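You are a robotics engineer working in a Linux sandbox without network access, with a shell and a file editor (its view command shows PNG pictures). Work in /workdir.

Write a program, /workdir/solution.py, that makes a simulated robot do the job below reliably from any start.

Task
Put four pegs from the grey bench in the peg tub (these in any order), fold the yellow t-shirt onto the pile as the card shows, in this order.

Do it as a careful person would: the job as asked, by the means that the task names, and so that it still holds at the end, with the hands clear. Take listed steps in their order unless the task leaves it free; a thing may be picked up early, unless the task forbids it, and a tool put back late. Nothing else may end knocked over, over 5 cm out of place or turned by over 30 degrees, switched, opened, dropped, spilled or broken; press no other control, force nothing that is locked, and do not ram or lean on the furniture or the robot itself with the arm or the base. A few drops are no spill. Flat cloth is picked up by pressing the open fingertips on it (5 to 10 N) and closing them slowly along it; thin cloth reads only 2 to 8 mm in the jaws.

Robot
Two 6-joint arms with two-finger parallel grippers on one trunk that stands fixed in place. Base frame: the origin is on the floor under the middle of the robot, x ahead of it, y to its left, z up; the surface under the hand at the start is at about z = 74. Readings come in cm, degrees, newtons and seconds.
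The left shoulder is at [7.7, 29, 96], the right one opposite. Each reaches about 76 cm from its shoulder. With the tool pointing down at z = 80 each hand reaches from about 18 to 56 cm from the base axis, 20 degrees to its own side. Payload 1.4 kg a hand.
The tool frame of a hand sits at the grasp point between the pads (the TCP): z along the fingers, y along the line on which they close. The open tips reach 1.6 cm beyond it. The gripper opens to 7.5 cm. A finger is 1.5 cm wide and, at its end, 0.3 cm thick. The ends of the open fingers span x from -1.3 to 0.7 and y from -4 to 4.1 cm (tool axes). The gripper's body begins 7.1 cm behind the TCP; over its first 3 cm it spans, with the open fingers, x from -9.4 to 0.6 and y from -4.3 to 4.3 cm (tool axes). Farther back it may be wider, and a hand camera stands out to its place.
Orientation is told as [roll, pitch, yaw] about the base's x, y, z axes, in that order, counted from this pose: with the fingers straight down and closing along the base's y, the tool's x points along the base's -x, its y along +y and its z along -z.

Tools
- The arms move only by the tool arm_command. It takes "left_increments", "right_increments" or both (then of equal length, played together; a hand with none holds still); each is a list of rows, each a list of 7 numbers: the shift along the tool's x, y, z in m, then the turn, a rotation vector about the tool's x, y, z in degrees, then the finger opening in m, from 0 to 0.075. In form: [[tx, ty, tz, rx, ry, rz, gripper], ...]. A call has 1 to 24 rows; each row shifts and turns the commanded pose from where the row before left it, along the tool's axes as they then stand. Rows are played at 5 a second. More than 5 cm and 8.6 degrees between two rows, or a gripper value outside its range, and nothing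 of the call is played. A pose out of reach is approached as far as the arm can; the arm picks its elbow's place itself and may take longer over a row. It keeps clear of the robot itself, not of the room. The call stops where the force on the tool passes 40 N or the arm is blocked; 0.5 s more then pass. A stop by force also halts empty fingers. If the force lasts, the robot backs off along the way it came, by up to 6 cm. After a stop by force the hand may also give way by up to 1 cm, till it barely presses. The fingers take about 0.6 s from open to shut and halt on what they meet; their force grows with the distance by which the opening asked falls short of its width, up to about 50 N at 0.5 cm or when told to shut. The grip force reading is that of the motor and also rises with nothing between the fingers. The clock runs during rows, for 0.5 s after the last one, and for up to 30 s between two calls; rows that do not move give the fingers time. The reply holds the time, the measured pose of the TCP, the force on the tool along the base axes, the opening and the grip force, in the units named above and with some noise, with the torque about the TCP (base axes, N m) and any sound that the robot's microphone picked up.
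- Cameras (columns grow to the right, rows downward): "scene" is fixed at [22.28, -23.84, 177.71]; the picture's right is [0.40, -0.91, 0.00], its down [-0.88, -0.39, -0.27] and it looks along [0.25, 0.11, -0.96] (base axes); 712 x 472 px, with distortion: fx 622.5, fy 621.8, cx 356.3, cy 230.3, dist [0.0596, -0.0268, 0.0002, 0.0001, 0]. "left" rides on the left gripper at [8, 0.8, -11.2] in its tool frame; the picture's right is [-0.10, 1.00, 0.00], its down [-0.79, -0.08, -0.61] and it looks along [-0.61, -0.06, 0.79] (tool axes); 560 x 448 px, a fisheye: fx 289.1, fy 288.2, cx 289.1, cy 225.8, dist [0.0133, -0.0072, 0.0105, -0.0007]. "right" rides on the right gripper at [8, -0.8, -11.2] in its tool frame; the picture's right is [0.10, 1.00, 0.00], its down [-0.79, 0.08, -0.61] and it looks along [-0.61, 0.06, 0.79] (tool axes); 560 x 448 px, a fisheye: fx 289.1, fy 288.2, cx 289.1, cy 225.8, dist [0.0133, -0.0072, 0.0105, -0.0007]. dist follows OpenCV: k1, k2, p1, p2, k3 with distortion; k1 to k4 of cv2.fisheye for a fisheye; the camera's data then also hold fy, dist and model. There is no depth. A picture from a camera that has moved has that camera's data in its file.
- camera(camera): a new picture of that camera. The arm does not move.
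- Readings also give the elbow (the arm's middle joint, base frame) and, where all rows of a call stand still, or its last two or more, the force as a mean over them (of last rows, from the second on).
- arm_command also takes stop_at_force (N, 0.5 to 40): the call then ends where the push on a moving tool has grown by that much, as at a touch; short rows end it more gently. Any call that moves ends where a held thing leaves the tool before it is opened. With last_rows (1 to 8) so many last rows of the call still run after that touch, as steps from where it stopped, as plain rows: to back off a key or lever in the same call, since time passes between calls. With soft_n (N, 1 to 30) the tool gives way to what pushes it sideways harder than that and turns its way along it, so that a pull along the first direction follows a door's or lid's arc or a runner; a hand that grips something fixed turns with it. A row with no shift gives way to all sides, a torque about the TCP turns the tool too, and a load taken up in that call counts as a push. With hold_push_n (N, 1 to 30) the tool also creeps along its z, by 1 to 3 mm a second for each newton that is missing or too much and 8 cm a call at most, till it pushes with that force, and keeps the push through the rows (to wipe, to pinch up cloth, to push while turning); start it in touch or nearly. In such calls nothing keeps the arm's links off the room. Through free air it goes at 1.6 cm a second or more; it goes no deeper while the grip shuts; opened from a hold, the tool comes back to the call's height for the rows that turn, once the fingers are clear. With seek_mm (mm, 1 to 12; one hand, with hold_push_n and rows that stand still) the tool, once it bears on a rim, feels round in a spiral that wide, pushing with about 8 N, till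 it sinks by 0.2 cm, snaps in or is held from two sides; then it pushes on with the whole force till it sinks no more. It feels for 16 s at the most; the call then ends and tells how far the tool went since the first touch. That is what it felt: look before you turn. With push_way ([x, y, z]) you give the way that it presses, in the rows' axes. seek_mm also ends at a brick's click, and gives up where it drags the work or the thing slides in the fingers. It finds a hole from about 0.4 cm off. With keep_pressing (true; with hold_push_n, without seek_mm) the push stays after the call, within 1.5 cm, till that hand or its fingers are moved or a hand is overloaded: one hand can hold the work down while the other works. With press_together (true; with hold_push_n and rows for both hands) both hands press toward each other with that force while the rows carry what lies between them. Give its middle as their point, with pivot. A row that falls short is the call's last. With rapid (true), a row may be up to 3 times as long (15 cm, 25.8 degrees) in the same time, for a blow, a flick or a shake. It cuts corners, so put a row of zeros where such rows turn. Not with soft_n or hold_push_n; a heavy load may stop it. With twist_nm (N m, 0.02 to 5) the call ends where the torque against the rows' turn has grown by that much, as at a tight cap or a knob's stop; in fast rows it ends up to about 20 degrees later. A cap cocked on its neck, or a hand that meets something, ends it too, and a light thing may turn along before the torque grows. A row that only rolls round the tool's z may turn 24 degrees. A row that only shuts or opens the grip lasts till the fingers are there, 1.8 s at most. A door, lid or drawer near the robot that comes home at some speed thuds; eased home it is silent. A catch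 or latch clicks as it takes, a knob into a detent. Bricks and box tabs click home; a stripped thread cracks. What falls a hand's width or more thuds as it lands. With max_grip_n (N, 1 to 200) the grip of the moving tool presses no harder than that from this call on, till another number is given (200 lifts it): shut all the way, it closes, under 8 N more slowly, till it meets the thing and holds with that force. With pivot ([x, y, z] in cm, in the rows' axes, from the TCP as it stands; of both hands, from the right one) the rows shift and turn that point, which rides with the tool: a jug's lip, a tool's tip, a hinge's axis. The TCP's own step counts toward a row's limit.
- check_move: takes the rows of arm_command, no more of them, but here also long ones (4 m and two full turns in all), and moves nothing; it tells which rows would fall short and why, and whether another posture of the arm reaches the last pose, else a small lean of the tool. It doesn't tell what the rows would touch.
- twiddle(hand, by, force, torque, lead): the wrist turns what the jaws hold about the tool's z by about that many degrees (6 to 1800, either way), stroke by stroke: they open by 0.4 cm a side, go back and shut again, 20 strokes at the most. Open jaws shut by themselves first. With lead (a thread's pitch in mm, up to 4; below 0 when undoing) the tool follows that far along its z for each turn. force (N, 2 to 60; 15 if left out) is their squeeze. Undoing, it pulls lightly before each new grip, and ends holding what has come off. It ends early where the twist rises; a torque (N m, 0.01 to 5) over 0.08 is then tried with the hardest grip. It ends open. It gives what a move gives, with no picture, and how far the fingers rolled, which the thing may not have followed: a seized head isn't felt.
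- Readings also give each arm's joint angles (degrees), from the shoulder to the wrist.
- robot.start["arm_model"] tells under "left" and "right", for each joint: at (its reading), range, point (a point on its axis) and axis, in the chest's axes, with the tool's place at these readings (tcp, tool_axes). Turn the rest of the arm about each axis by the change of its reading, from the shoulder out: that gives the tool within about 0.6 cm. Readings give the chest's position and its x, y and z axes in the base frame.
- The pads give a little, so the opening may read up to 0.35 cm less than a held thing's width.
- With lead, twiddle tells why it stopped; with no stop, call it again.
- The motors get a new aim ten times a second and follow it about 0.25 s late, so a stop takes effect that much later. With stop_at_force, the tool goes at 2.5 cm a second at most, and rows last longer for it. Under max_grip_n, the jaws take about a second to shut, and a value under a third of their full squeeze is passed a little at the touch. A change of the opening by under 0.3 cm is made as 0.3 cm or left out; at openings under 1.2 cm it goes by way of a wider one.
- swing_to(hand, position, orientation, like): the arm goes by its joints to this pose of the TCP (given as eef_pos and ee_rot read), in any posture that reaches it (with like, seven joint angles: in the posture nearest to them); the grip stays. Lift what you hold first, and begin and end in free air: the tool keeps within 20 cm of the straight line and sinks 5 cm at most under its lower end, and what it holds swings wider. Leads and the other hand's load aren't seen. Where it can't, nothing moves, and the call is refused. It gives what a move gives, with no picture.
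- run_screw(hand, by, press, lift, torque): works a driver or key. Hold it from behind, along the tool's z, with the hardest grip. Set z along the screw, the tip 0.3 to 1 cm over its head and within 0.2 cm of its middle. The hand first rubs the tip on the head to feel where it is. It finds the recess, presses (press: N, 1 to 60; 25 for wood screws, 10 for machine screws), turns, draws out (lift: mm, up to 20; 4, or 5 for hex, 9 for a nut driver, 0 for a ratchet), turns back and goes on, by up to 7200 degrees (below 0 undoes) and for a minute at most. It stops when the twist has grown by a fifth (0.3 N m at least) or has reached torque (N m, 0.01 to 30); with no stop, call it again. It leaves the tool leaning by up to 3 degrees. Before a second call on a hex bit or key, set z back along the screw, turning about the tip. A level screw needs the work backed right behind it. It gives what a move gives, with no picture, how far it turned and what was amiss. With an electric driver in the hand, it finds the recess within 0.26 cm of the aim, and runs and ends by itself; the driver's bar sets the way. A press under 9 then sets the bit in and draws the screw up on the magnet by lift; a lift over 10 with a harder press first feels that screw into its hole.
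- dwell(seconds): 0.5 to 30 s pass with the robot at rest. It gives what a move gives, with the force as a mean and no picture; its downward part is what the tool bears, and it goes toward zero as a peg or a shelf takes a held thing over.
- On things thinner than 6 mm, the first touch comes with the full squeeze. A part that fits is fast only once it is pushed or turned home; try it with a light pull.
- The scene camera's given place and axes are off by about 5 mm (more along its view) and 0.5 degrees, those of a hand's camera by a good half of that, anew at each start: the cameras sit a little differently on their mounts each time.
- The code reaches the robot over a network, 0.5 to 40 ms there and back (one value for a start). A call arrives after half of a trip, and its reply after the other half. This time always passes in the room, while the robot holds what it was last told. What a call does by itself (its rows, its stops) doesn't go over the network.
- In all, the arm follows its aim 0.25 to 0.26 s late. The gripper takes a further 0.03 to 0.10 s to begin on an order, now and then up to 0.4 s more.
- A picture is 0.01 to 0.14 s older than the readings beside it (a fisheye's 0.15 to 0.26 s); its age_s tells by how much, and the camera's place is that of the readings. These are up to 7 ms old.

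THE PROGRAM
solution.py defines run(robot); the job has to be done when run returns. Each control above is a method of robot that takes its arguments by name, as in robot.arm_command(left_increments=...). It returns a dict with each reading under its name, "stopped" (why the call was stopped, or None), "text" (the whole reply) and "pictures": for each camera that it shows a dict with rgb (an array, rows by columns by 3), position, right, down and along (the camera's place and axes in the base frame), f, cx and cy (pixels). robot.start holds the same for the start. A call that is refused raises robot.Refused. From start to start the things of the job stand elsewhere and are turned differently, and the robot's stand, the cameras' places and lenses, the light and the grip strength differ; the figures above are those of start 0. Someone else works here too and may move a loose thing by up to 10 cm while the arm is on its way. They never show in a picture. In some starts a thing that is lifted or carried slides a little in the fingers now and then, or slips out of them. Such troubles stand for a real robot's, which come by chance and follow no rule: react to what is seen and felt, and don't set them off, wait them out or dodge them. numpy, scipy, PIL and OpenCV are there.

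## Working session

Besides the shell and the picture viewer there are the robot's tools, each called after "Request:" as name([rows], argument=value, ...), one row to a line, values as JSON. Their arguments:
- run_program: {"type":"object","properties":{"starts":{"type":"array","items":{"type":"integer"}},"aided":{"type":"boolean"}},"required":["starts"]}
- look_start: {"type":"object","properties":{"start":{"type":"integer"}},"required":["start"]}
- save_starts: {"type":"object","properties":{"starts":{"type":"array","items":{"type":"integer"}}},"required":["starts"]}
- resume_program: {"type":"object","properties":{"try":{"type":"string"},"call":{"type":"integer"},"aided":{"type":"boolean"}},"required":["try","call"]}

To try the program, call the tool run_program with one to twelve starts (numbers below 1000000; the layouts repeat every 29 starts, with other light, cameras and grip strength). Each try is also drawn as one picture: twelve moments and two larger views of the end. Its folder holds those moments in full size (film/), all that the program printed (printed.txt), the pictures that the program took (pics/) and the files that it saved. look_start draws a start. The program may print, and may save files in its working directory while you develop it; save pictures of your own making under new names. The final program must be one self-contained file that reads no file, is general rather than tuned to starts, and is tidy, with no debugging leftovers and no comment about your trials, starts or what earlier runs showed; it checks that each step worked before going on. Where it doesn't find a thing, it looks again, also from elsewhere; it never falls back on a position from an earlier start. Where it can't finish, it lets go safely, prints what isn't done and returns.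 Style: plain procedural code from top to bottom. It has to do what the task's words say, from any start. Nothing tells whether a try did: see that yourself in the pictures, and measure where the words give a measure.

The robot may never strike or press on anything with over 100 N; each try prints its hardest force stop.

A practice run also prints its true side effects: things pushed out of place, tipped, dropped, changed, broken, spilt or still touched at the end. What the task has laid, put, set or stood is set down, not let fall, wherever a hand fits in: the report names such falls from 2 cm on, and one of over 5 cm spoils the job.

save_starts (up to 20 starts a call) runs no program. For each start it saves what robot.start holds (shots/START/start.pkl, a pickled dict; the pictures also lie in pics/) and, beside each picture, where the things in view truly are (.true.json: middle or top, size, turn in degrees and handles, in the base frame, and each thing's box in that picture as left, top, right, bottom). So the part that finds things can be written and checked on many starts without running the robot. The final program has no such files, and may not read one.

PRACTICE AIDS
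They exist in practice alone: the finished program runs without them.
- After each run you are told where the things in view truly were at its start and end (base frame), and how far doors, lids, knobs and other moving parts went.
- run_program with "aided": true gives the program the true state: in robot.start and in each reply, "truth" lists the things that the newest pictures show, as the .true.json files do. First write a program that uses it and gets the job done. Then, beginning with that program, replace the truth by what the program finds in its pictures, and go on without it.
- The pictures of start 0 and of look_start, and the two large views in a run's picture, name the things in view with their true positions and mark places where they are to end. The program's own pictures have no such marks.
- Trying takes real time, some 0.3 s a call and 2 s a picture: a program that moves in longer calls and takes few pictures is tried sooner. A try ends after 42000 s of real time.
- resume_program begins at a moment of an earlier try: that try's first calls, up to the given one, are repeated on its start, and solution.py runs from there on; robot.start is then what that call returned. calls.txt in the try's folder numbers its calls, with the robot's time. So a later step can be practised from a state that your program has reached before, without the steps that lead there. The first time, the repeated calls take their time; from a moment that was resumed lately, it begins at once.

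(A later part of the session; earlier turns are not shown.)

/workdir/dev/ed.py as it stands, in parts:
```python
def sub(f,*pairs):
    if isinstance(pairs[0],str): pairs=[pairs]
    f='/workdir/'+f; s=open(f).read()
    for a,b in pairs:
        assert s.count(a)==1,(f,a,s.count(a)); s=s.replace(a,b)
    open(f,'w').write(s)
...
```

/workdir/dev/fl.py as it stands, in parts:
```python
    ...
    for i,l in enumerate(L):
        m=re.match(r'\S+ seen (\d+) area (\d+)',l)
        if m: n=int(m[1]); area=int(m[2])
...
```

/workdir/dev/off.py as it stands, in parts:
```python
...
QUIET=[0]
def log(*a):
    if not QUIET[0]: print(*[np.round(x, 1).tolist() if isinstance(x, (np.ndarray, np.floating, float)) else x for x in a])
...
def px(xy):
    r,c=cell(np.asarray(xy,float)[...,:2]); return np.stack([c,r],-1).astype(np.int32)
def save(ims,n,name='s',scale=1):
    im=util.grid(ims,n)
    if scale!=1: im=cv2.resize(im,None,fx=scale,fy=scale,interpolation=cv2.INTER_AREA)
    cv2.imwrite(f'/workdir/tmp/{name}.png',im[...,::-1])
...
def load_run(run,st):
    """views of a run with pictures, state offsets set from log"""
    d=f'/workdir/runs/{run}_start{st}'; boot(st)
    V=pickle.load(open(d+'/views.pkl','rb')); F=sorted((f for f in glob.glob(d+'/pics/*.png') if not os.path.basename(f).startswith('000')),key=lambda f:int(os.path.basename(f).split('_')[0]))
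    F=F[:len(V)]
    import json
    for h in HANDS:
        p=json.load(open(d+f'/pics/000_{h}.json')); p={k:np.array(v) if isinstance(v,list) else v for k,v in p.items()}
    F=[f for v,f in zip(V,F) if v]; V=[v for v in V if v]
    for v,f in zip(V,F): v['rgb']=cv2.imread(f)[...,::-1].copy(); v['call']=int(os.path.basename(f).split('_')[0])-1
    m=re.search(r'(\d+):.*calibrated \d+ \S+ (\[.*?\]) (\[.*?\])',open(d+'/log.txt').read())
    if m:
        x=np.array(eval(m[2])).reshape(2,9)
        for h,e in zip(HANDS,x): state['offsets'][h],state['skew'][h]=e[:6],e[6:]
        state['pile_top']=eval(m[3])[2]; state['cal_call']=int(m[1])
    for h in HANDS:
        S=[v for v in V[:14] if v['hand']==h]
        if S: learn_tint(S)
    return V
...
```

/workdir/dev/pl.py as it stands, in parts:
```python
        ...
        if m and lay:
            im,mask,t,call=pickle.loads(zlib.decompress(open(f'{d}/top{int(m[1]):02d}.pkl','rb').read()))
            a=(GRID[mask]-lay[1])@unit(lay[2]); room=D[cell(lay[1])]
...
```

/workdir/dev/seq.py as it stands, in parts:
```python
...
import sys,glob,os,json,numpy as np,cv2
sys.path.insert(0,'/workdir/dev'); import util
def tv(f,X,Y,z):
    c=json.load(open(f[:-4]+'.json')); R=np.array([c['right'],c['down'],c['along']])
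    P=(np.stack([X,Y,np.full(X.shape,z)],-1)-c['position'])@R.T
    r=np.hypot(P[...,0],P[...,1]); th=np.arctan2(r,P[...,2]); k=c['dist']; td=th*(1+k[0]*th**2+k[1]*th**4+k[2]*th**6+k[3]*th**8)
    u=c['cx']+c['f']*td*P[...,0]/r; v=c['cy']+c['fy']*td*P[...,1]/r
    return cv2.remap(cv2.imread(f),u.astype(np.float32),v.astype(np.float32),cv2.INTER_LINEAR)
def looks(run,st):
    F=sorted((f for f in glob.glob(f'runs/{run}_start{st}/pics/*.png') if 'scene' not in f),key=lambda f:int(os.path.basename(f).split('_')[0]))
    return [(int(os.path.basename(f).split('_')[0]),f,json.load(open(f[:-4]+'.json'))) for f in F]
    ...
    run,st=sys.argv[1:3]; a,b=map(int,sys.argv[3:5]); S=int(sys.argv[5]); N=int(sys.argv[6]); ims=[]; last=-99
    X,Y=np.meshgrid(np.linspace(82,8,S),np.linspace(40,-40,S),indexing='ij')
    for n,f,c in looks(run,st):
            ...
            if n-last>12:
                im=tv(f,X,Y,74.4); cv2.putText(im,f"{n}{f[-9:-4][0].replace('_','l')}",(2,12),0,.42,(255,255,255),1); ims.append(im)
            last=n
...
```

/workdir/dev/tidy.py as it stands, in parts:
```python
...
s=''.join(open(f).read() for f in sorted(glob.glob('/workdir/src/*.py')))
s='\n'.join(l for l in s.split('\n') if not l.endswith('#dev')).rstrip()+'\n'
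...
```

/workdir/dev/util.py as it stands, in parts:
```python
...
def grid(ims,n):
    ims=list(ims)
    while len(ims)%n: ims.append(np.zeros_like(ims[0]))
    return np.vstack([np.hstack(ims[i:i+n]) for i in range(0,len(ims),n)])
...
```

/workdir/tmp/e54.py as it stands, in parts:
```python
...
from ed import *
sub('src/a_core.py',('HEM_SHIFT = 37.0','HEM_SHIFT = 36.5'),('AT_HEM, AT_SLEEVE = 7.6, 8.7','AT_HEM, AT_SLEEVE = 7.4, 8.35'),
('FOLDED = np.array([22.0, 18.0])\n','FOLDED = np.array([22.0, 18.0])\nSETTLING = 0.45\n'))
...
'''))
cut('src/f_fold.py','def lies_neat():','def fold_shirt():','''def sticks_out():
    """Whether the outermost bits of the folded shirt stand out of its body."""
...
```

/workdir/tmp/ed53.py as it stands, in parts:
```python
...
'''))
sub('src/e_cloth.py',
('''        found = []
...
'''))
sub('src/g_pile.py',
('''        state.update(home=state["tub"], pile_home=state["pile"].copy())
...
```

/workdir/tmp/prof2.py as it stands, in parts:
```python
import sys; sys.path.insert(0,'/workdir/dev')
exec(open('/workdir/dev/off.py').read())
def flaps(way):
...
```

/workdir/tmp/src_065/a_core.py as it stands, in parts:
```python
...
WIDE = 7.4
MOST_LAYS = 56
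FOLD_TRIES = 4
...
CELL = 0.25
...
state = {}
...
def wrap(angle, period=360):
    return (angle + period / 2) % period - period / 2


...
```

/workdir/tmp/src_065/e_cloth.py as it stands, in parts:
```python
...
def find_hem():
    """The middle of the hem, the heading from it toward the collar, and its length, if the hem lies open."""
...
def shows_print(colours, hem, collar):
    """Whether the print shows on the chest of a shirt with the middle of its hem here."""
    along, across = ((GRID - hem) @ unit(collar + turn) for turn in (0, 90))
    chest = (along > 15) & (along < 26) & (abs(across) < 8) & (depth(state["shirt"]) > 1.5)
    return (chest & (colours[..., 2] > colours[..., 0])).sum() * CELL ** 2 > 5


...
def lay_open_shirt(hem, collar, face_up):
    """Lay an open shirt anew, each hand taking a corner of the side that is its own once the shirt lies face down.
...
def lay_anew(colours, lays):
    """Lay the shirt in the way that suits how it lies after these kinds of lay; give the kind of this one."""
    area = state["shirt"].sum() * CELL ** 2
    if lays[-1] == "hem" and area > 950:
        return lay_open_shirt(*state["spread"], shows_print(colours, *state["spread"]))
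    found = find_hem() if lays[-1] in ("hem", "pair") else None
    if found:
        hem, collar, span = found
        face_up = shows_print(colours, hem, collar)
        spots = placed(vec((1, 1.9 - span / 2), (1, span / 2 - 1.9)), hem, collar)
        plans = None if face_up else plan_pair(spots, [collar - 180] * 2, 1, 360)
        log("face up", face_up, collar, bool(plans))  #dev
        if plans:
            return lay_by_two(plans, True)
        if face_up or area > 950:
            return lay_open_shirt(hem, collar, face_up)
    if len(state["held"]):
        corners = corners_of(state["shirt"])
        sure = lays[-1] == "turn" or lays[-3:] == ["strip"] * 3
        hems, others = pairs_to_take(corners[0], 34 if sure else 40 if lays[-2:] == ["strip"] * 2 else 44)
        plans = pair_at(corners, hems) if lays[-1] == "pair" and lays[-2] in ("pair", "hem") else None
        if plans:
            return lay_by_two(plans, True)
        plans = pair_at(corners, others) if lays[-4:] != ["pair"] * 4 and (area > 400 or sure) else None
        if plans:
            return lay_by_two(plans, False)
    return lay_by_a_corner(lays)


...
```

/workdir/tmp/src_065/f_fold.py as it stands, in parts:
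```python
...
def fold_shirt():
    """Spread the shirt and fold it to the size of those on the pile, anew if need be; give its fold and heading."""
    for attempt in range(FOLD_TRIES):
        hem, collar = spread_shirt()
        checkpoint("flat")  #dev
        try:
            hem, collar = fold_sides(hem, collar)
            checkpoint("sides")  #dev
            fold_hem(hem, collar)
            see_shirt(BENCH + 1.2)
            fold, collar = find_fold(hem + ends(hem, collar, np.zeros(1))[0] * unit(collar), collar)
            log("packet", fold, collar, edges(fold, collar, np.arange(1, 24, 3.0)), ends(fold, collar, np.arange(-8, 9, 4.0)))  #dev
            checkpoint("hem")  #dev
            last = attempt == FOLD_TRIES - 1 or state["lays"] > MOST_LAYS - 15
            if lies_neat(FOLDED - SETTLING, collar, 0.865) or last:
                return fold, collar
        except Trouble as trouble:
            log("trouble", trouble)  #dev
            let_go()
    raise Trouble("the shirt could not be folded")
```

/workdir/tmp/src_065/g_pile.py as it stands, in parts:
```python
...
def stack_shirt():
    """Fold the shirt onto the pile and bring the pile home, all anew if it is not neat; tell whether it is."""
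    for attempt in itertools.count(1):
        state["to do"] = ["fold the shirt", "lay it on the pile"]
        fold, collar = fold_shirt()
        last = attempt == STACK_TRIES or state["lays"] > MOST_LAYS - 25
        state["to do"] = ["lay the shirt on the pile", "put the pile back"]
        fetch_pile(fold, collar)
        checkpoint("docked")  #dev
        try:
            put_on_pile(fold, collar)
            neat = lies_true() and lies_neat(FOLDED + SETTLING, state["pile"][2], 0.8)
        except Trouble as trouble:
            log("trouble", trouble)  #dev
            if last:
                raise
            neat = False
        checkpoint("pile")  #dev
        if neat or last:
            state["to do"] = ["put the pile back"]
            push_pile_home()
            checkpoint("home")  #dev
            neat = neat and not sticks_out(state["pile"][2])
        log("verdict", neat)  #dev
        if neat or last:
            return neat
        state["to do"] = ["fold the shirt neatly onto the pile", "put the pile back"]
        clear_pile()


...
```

View /workdir/tmp/s.png

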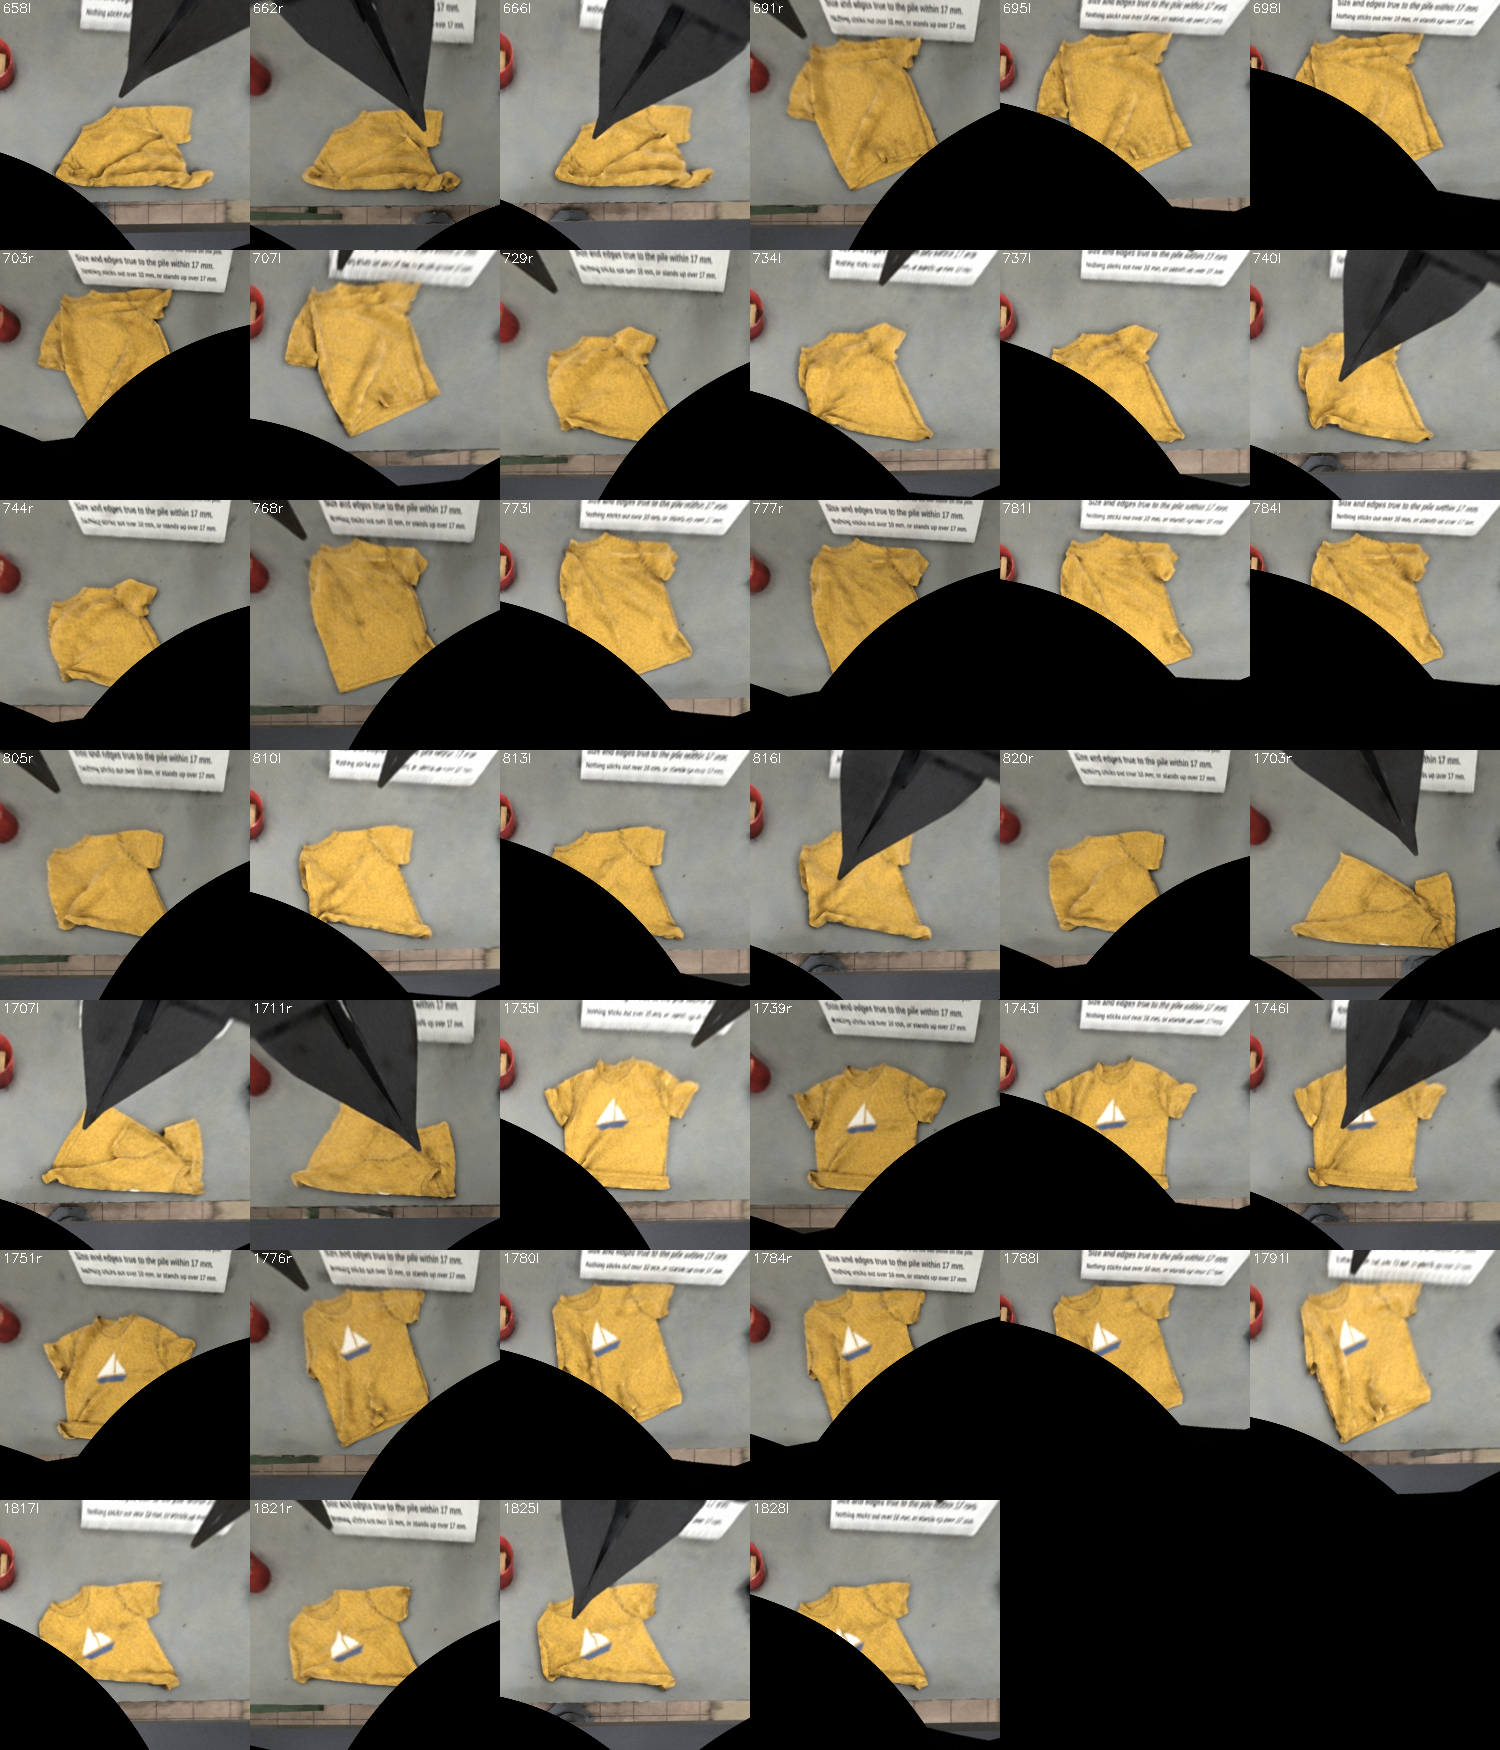

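```bash
cd /workdir && cat > tmp/hems.py <<'E'
import sys; sys.path.insert(0,'/workdir/dev')
exec(open('/workdir/dev/off.py').read())
QUIET[0]=1; out=[]
for d in sorted(glob.glob('runs/0[456][0-9]_start*')):
    if int(d[5:8])<43 or not os.path.exists(d+'/log.txt'): continue
    L=open(d+'/log.txt').read().split('\n'); sp=None; pend=False
    for i,l in enumerate(L):
        m=re.match(r'\S+ spread at (\[.*?\]) (\S+)',l)
        if m: sp=(np.array(eval(m[1])),float(m[2]))
        if re.match(r'\S+ taut \S+ True',l): pend=True
        if 'trouble' in l: pend=False
        m=re.match(r'\S+ seen (\d+) area (\d+)',l)
        if m and pend and sp:
            pend=False
            if any('checkpoint flat' in x for x in L[i+1:i+3]): continue
            f=f'{d}/top{int(m[1]):02d}.pkl'
            if not os.path.exists(f): continue
            im,mask,t,call=pickle.loads(zlib.decompress(open(f,'rb').read()))
            state['shirt']=mask; fd=find_hem()
            out.append((d[5:8]+'/'+d.split('start')[1]+'/'+m[1],im[60:380,140:460].copy(),mask,sp,fd,int(m[2])))
pickle.dump(out,open('tmp/hems.pkl','wb'))
big=[o for o in out if o[5]>950]; print(len(out),len(big))
ims=[]
for name,im,mask,sp,fd,area in sorted(big,key=lambda o:(o[4] is not None and abs(wrap(o[4][1]-o[3][1]))<45, o[4] is None)):
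    kind='none' if fd is None else 'same' if abs(wrap(fd[1]-sp[1]))<45 else 'ELSE'
    if kind=='same': continue
    if fd: cv2.circle(im,tuple((px(fd[0])-(140,60)).tolist()),6,(255,0,0),-1)
    im=cv2.resize(im,(160,160),interpolation=cv2.INTER_AREA); cv2.putText(im,name+' '+kind,(2,11),0,.38,(255,255,255),1); ims.append(im)
print(len(ims)); save(ims[:72],9)
E
python3 tmp/hems.py; cp tmp/s.png tmp/s2.png; sed -i 's/c\[.along.\]\[2\]<-.55/c["along"][2]<-.3/' dev/seq.py; sed -i 's/np.linspace(82,8,S),np.linspace(40,-40,S)/np.linspace(85,0,S),np.linspace(*map(float,(sys.argv[7:9] or (40,-45))),S)/' dev/seq.py; python3 dev/seq.py 065 1034 225 2500 165 9 35 -50
```

```text
56 52
17
51
```

View /workdir/tmp/s2.png

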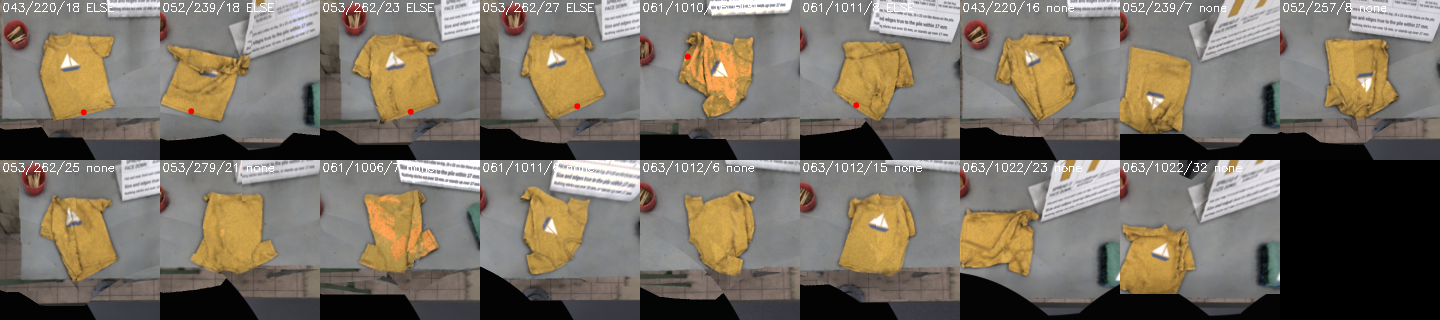

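View /workdir/tmp/s.png

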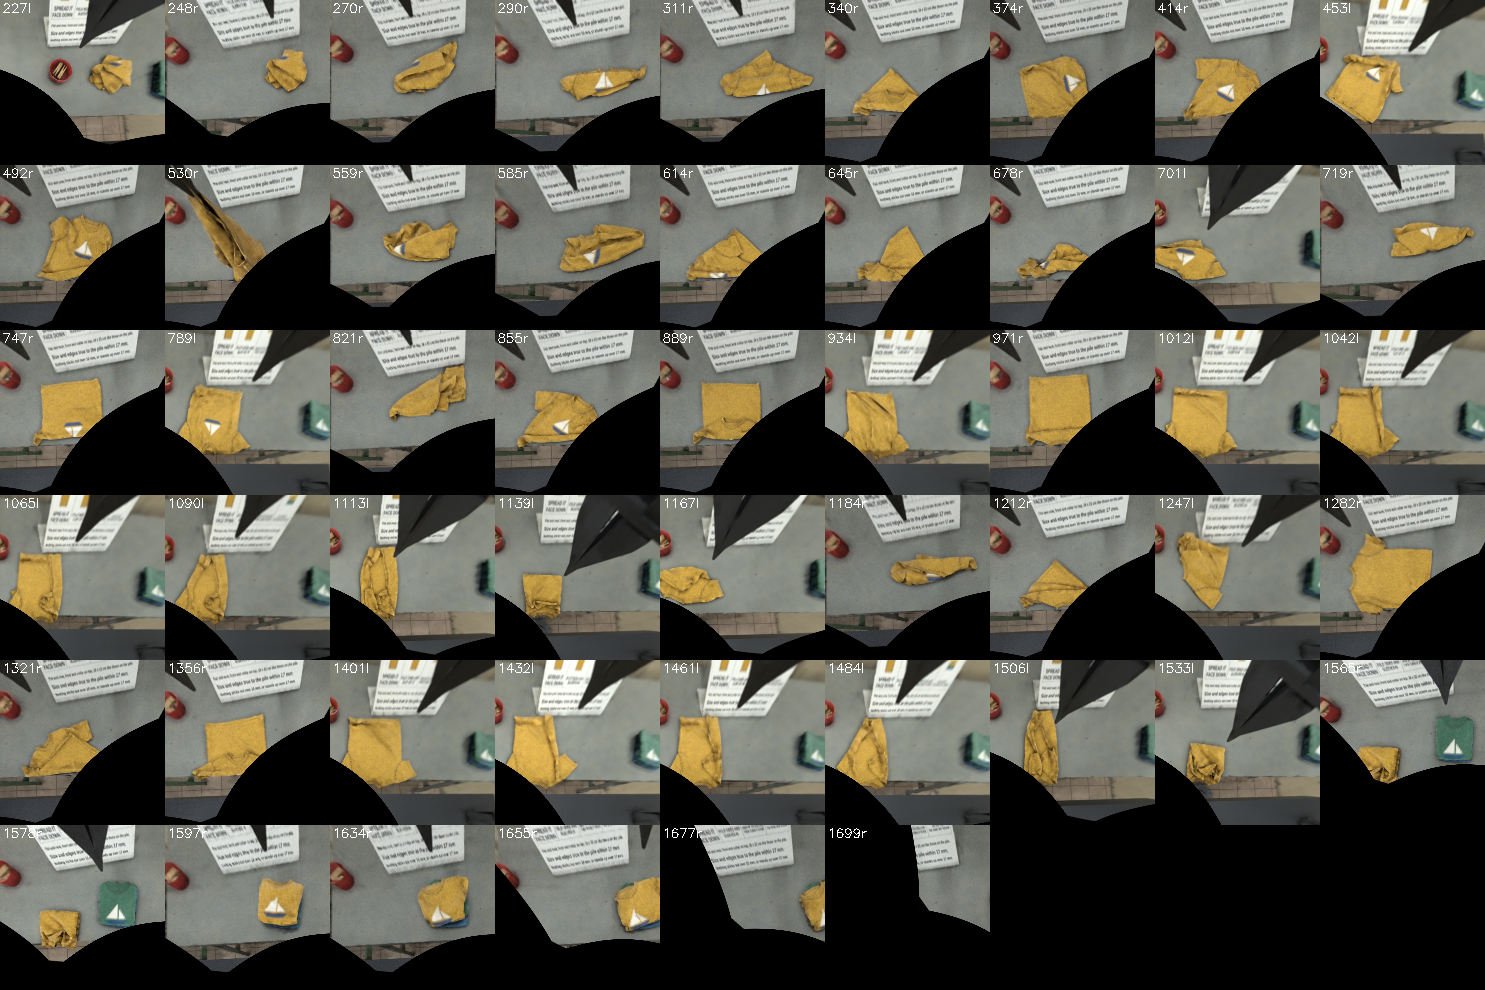

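```bash
cd /workdir && cat > tmp/seq3.py <<'E'
import sys; sys.path.insert(0,'/workdir/dev')
from seq import *
ims=[]
for n,f,c in looks('065','1034'):
    if n>=1578:
        print(n,f[-9:-4],np.round(c['position']),np.round(c['along'],1))
        im=cv2.resize(cv2.imread(f)[:330,60:500],(330,248),interpolation=cv2.INTER_AREA); cv2.putText(im,f"{n}{f[-9:-4][0].replace('_','l')}",(2,12),0,.45,(255,255,255),1); ims.append(im)
cv2.imwrite('tmp/s.png',util.grid(ims,4))
E
python3 tmp/seq3.py; grep -v -E "^[0-9]+ [0-9.]+ s (arm_command|dwell|camera)$" runs/065_start1034/calls.txt | head; sed -n '1525,1600p' runs/065_start1034/calls.txt | awk '{printf "%s:%s:%s ", $1,$2,substr($4,1,3)}'; ls runs/065_start1034/film
```

```text
1578 right [ 29. -26. 114.] [ 0.7  0.2 -0.7]
1582 _left [45. 23. 94.] [-0.2 -0.8 -0.6]
1584 right [ 40. -16.  91.] [ 0.   0.9 -0.3]
1597 right [ 12. -30. 116.] [ 0.9  0.2 -0.5]
1600 right [ 20. -27. 117.] [ 0.8  0.3 -0.5]
1605 _left [39. -3. 96.] [-0.2 -0.8 -0.5]
1607 right [ 31. -24. 102.] [-0.  -0.4 -0.9]
1634 right [ 12. -30. 117.] [ 0.9  0.2 -0.5]
1637 right [ 20. -29. 117.] [ 0.9  0.2 -0.5]
1655 right [ 13. -32. 116.] [ 0.9 -0.1 -0.5]
1658 right [ 21. -36. 117.] [ 0.9 -0.2 -0.5]
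1677 right [ 16. -36. 117.] [ 0.8 -0.3 -0.5]
1680 right [ 24. -41. 117.] [ 0.8 -0.4 -0.5]
1699 right [ 19. -42. 117.] [ 0.7 -0.5 -0.5]
1702 right [ 22. -46. 116.] [ 0.7 -0.6 -0.4]
1706 _left [ 43.  31. 104.] [ 0.8 -0.  -0.6]
1709 _left [ 43.  31. 104.] [ 0.8 -0.  -0.6]
1719 _left [ 36.  12. 104.] [ 0.6 -0.5 -0.6]
1723 right [ 36. -10. 104.] [ 0.6  0.5 -0.5]
867 1398.3 s swing_to
868 1399.0 s swing_to
1487 2399.1 s swing_to
1488 2399.9 s swing_to
1525:2459.0:dwe 1526:2459.1:cam 1527:2460.5:arm 1528:2461.5:dwe 1529:2461.5:cam 1530:2465.6:arm 1531:2471.1:arm 1532:2472.1:dwe 1533:2473.1:dwe 1534:2473.2:cam 1535:2474.3:dwe 1536:2474.3:cam 1537:2475.5:arm 1538:2476.8:arm 1539:2477.8:arm 1540:2478.7:arm 1541:2479.9:arm 1542:2480.8:arm 1543:2482.1:arm 1544:2483.1:arm 1545:2484.0:arm 1546:2484.9:arm 1547:2486.3:arm 1548:2487.2:arm 1549:2488.5:arm 1550:2489.4:arm 1551:2490.4:arm 1552:2491.3:arm 1553:2492.4:arm 1554:2496.8:arm 1555:2500.9:arm 1556:2502.1:arm 1557:2503.2:arm 1558:2504.1:arm 1559:2509.6:arm 1560:2513.1:arm 1561:2514.1:dwe 1562:2514.2:cam 1563:2515.6:arm 1564:2516.6:dwe 1565:2516.6:cam 1566:2519.9:arm 1567:2521.4:arm 1568:2522.3:arm 1569:2523.3:arm 1570:2524.2:arm 1571:2525.2:arm 1572:2526.1:arm 1573:2526.8:arm 1574:2528.0:arm 1575:2529.1:arm 1576:2530.2:arm 1577:2531.6:arm 1578:2532.7:arm 1579:2533.6:arm 1580:2534.6:arm 1581:2539.0:arm 1582:2540.0:dwe 1583:2540.0:cam 1584:2541.7:arm 1585:2542.7:dwe 1586:2542.7:cam 1587:2546.8:arm 1588:2548.4:arm 1589:2549.3:arm 1590:2550.2:arm 1591:2551.2:arm 1592:2552.1:arm 1593:2553.0:arm 1594:2553.9:arm 1595:2554.7:arm 1596:2555.8:arm 1597:2556.8:arm 1598:2557.7:arm 1599:2558.6:arm 1600:2559.5:arm 00_0s.png
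01_52s.png
02_148s.png
03_232s.png
04_361s.png
05_700s.png
06_869s.png
07_1196s.png
08_1480s.png
09_1820s.png
10_2482s.png
11_2638s.png
```

View /workdir/tmp/s.png

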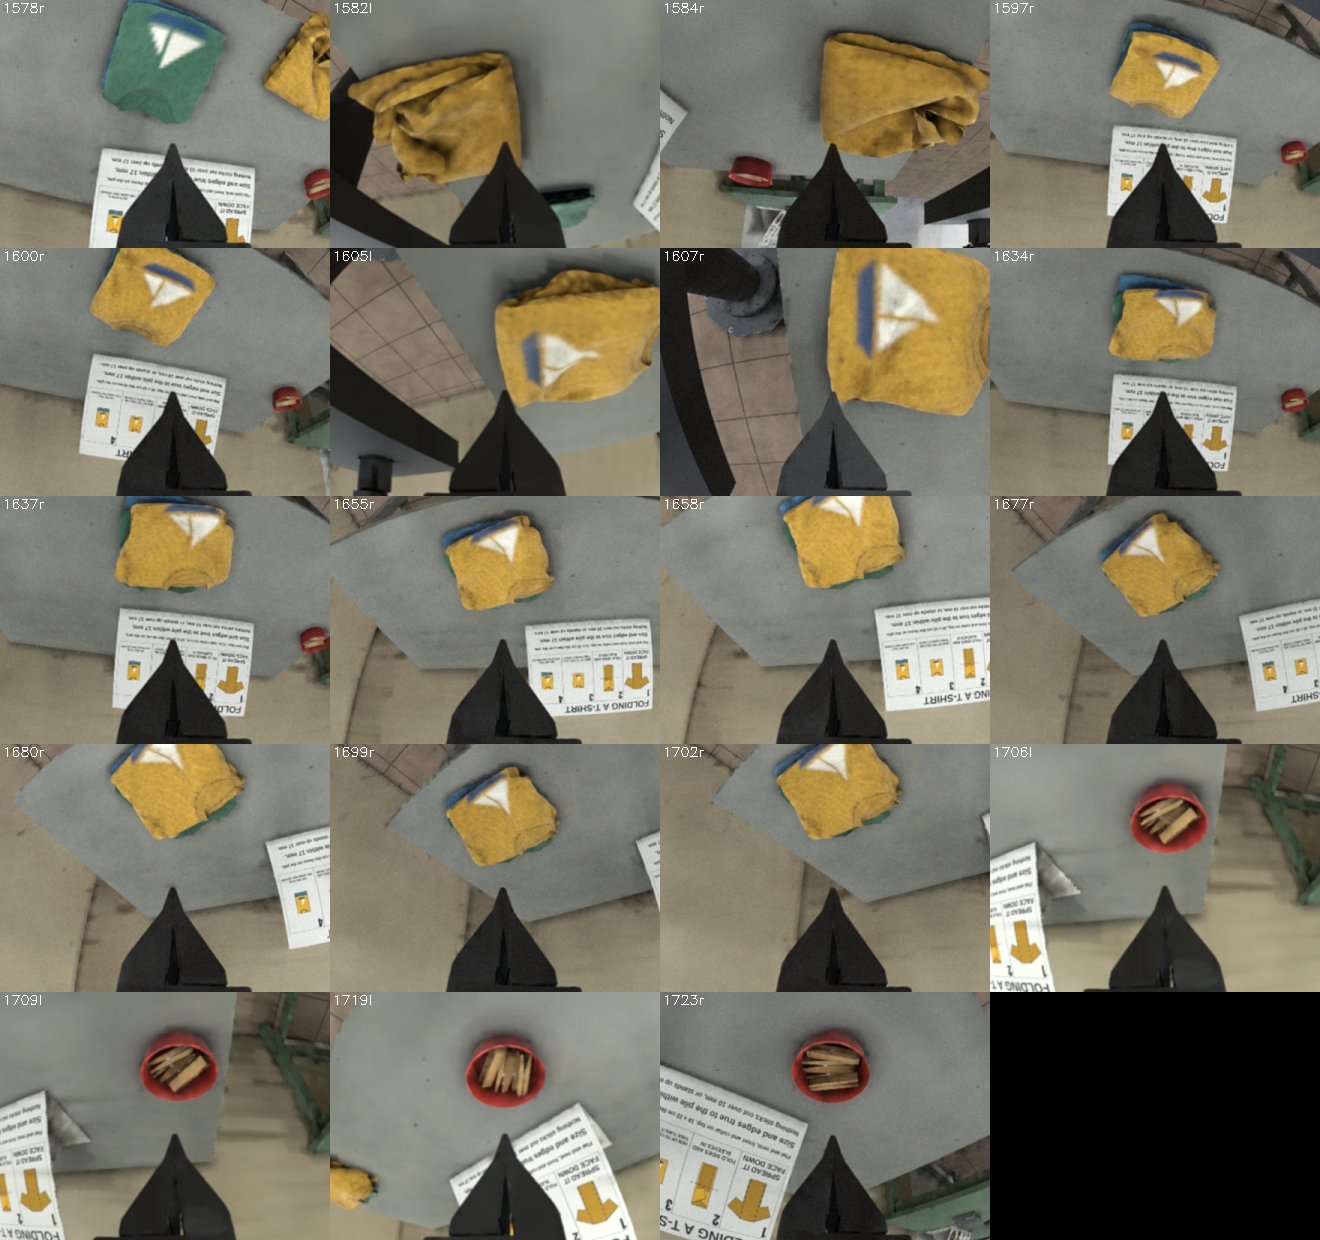

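```bash
cd /workdir && python3 - <<'E'
import sys; sys.path.insert(0,'/workdir/dev')
from ed import sub, cut
sub('src/a_core.py',('MOST_LAYS = 56','MOST_LAYS = 100'))
sub('src/f_fold.py',('MOST_LAYS - 15','MOST_LAYS - 40'))
sub('src/g_pile.py',('MOST_LAYS - 25','MOST_LAYS - 40'))
sub('src/e_cloth.py',
('''    """Lay the shirt in the way that suits how it lies after these kinds of lay; give the kind of this one."""
    area = state["shirt"].sum() * CELL ** 2
    if lays[-1] == "hem" and area > 950:
        return lay_open_shirt(*state["spread"], shows_print(colours, *state["spread"]))
    found = find_hem() if lays[-1] in ("hem", "pair") else None
''','''    """Lay the shirt in the way that suits how it lies after these kinds of lay; give the kind of this one.

    If a shoulder was taken for the hem, the true hem now lies at the other end.
    """
    area = state["shirt"].sum() * CELL ** 2
    found = find_hem() if lays[-1] in ("hem", "pair") else None
    if lays[-1] == "hem" and area > 950 and not (found and abs(wrap(found[1] - state["spread"][1])) > 130):
        return lay_open_shirt(*state["spread"], shows_print(colours, *state["spread"]))
'''))
E
cat > tmp/meas.py <<'E'
import sys; sys.path.insert(0,'/workdir/dev')
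exec(open('/workdir/dev/off.py').read())
from seq import tv, looks
T={1026:(47.4,-46.8),1027:(54.5,-57.5),1029:(42.3,-47.8),1030:(59.6,-55.3),1032:(56.6,-60.7),1033:(52.4,-53.6),1034:(43.4,-61.4),1035:(52.9,-43.8),1036:(42.9,-75.3),1037:(43,-65.6)}
ims=[]
for st,(x,y) in T.items():
    L=[l for l in looks('065',st) if 'right' in l[1] and l[2]['position'][2]>108][-2:]
    for n,f,c in L:
        X,Y=np.meshgrid(np.linspace(x+18,x-18,240),np.linspace(y+18,y-18,240),indexing='ij')
        im=tv(f,X,Y,79.3); hsv=cv2.cvtColor(im,cv2.COLOR_BGR2HSV)
        m=ndimage.binary_fill_holes(cv2.morphologyEx(((hsv[...,0]>10)&(hsv[...,0]<33)&(hsv[...,1]>95)).astype(np.uint8),cv2.MORPH_CLOSE,np.ones((5,5)))).astype(np.uint8)
        k=cv2.getStructuringElement(cv2.MORPH_ELLIPSE,(61,61)); o=cv2.morphologyEx(m,cv2.MORPH_OPEN,k)
        if o.any():
            r=cv2.minAreaRect(np.argwhere(o)[:,::-1].astype(np.float32)); cv2.polylines(im,[cv2.boxPoints(r).astype(np.int32)],1,(255,255,0),1)
            R=cv2.minAreaRect(np.argwhere(cv2.morphologyEx(m,cv2.MORPH_OPEN,np.ones((5,5))))[:,::-1].astype(np.float32))
            cv2.putText(im,"%.1fx%.1f all %.1fx%.1f"%(*sorted(np.array(r[1])*.15),*sorted(np.array(R[1])*.15)),(2,234),0,.42,(255,255,255),1)
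        cv2.putText(im,f"{st} {n}",(2,12),0,.42,(255,255,255),1); ims.append(im)
cv2.imwrite('tmp/s.png',util.grid(ims,6))
E
python3 tmp/meas.py; grep -n "LIMIT" -B1 -A3 dev/hooks.py; cat dev/mk.sh; python3 dev/tidy.py; cp solution.py tmp/final_066.py; cd dev && timeout 200 python3 fake2.py 12 0 2>&1 | tail -n 3 | cut -c1-200
```

```text
5-CALLS = [0]
6:LIMIT = 13000
7-FORCE = 0
8-
9-
--
37-            CALLS[0] += 1
38:            if time.time() - T0 > LIMIT: raise TimeoutError
39-            return getattr(s.r, name)(**k)
40-        return call
41-
#!/bin/bash
# mk.sh [extra dev files...] : src/*.py + hooks + extras -> solution.py
cd /workdir; cat src/*.py dev/hooks.py $(for e in "$@"; do echo dev/$e.py; done) > solution.py; python3 -c "import ast;ast.parse(open('solution.py').read())"; date
2279 lines; longest 120
['12', '0'] 714 [0, 0] on pile (0.8, -0.5) pegs left 0 61
```

View /workdir/tmp/s.png

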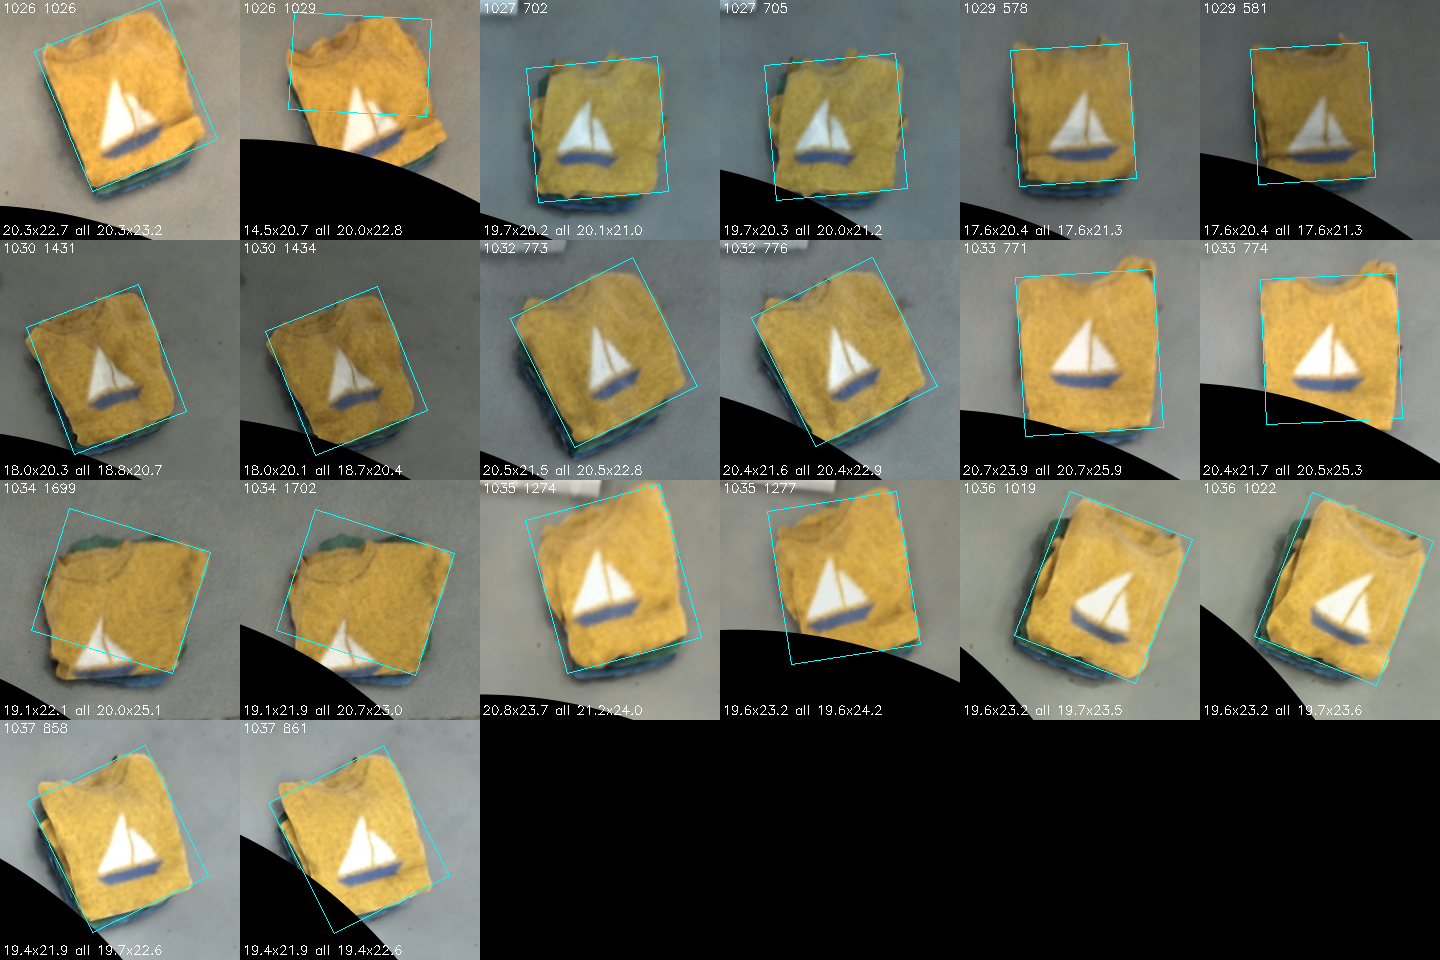

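```bash
cd /workdir && sed -i 's/^LIMIT = 13000/LIMIT = 10400/' dev/hooks.py && rm -rf tmp/src_066 && cp -r src tmp/src_066 && dev/mk.sh && grep -n "^LIMIT\|^FORCE\|^MOST_LAYS" solution.py
```

```text
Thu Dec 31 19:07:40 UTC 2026
47:MOST_LAYS = 100
2352:LIMIT = 10400
2353:FORCE = 0
```

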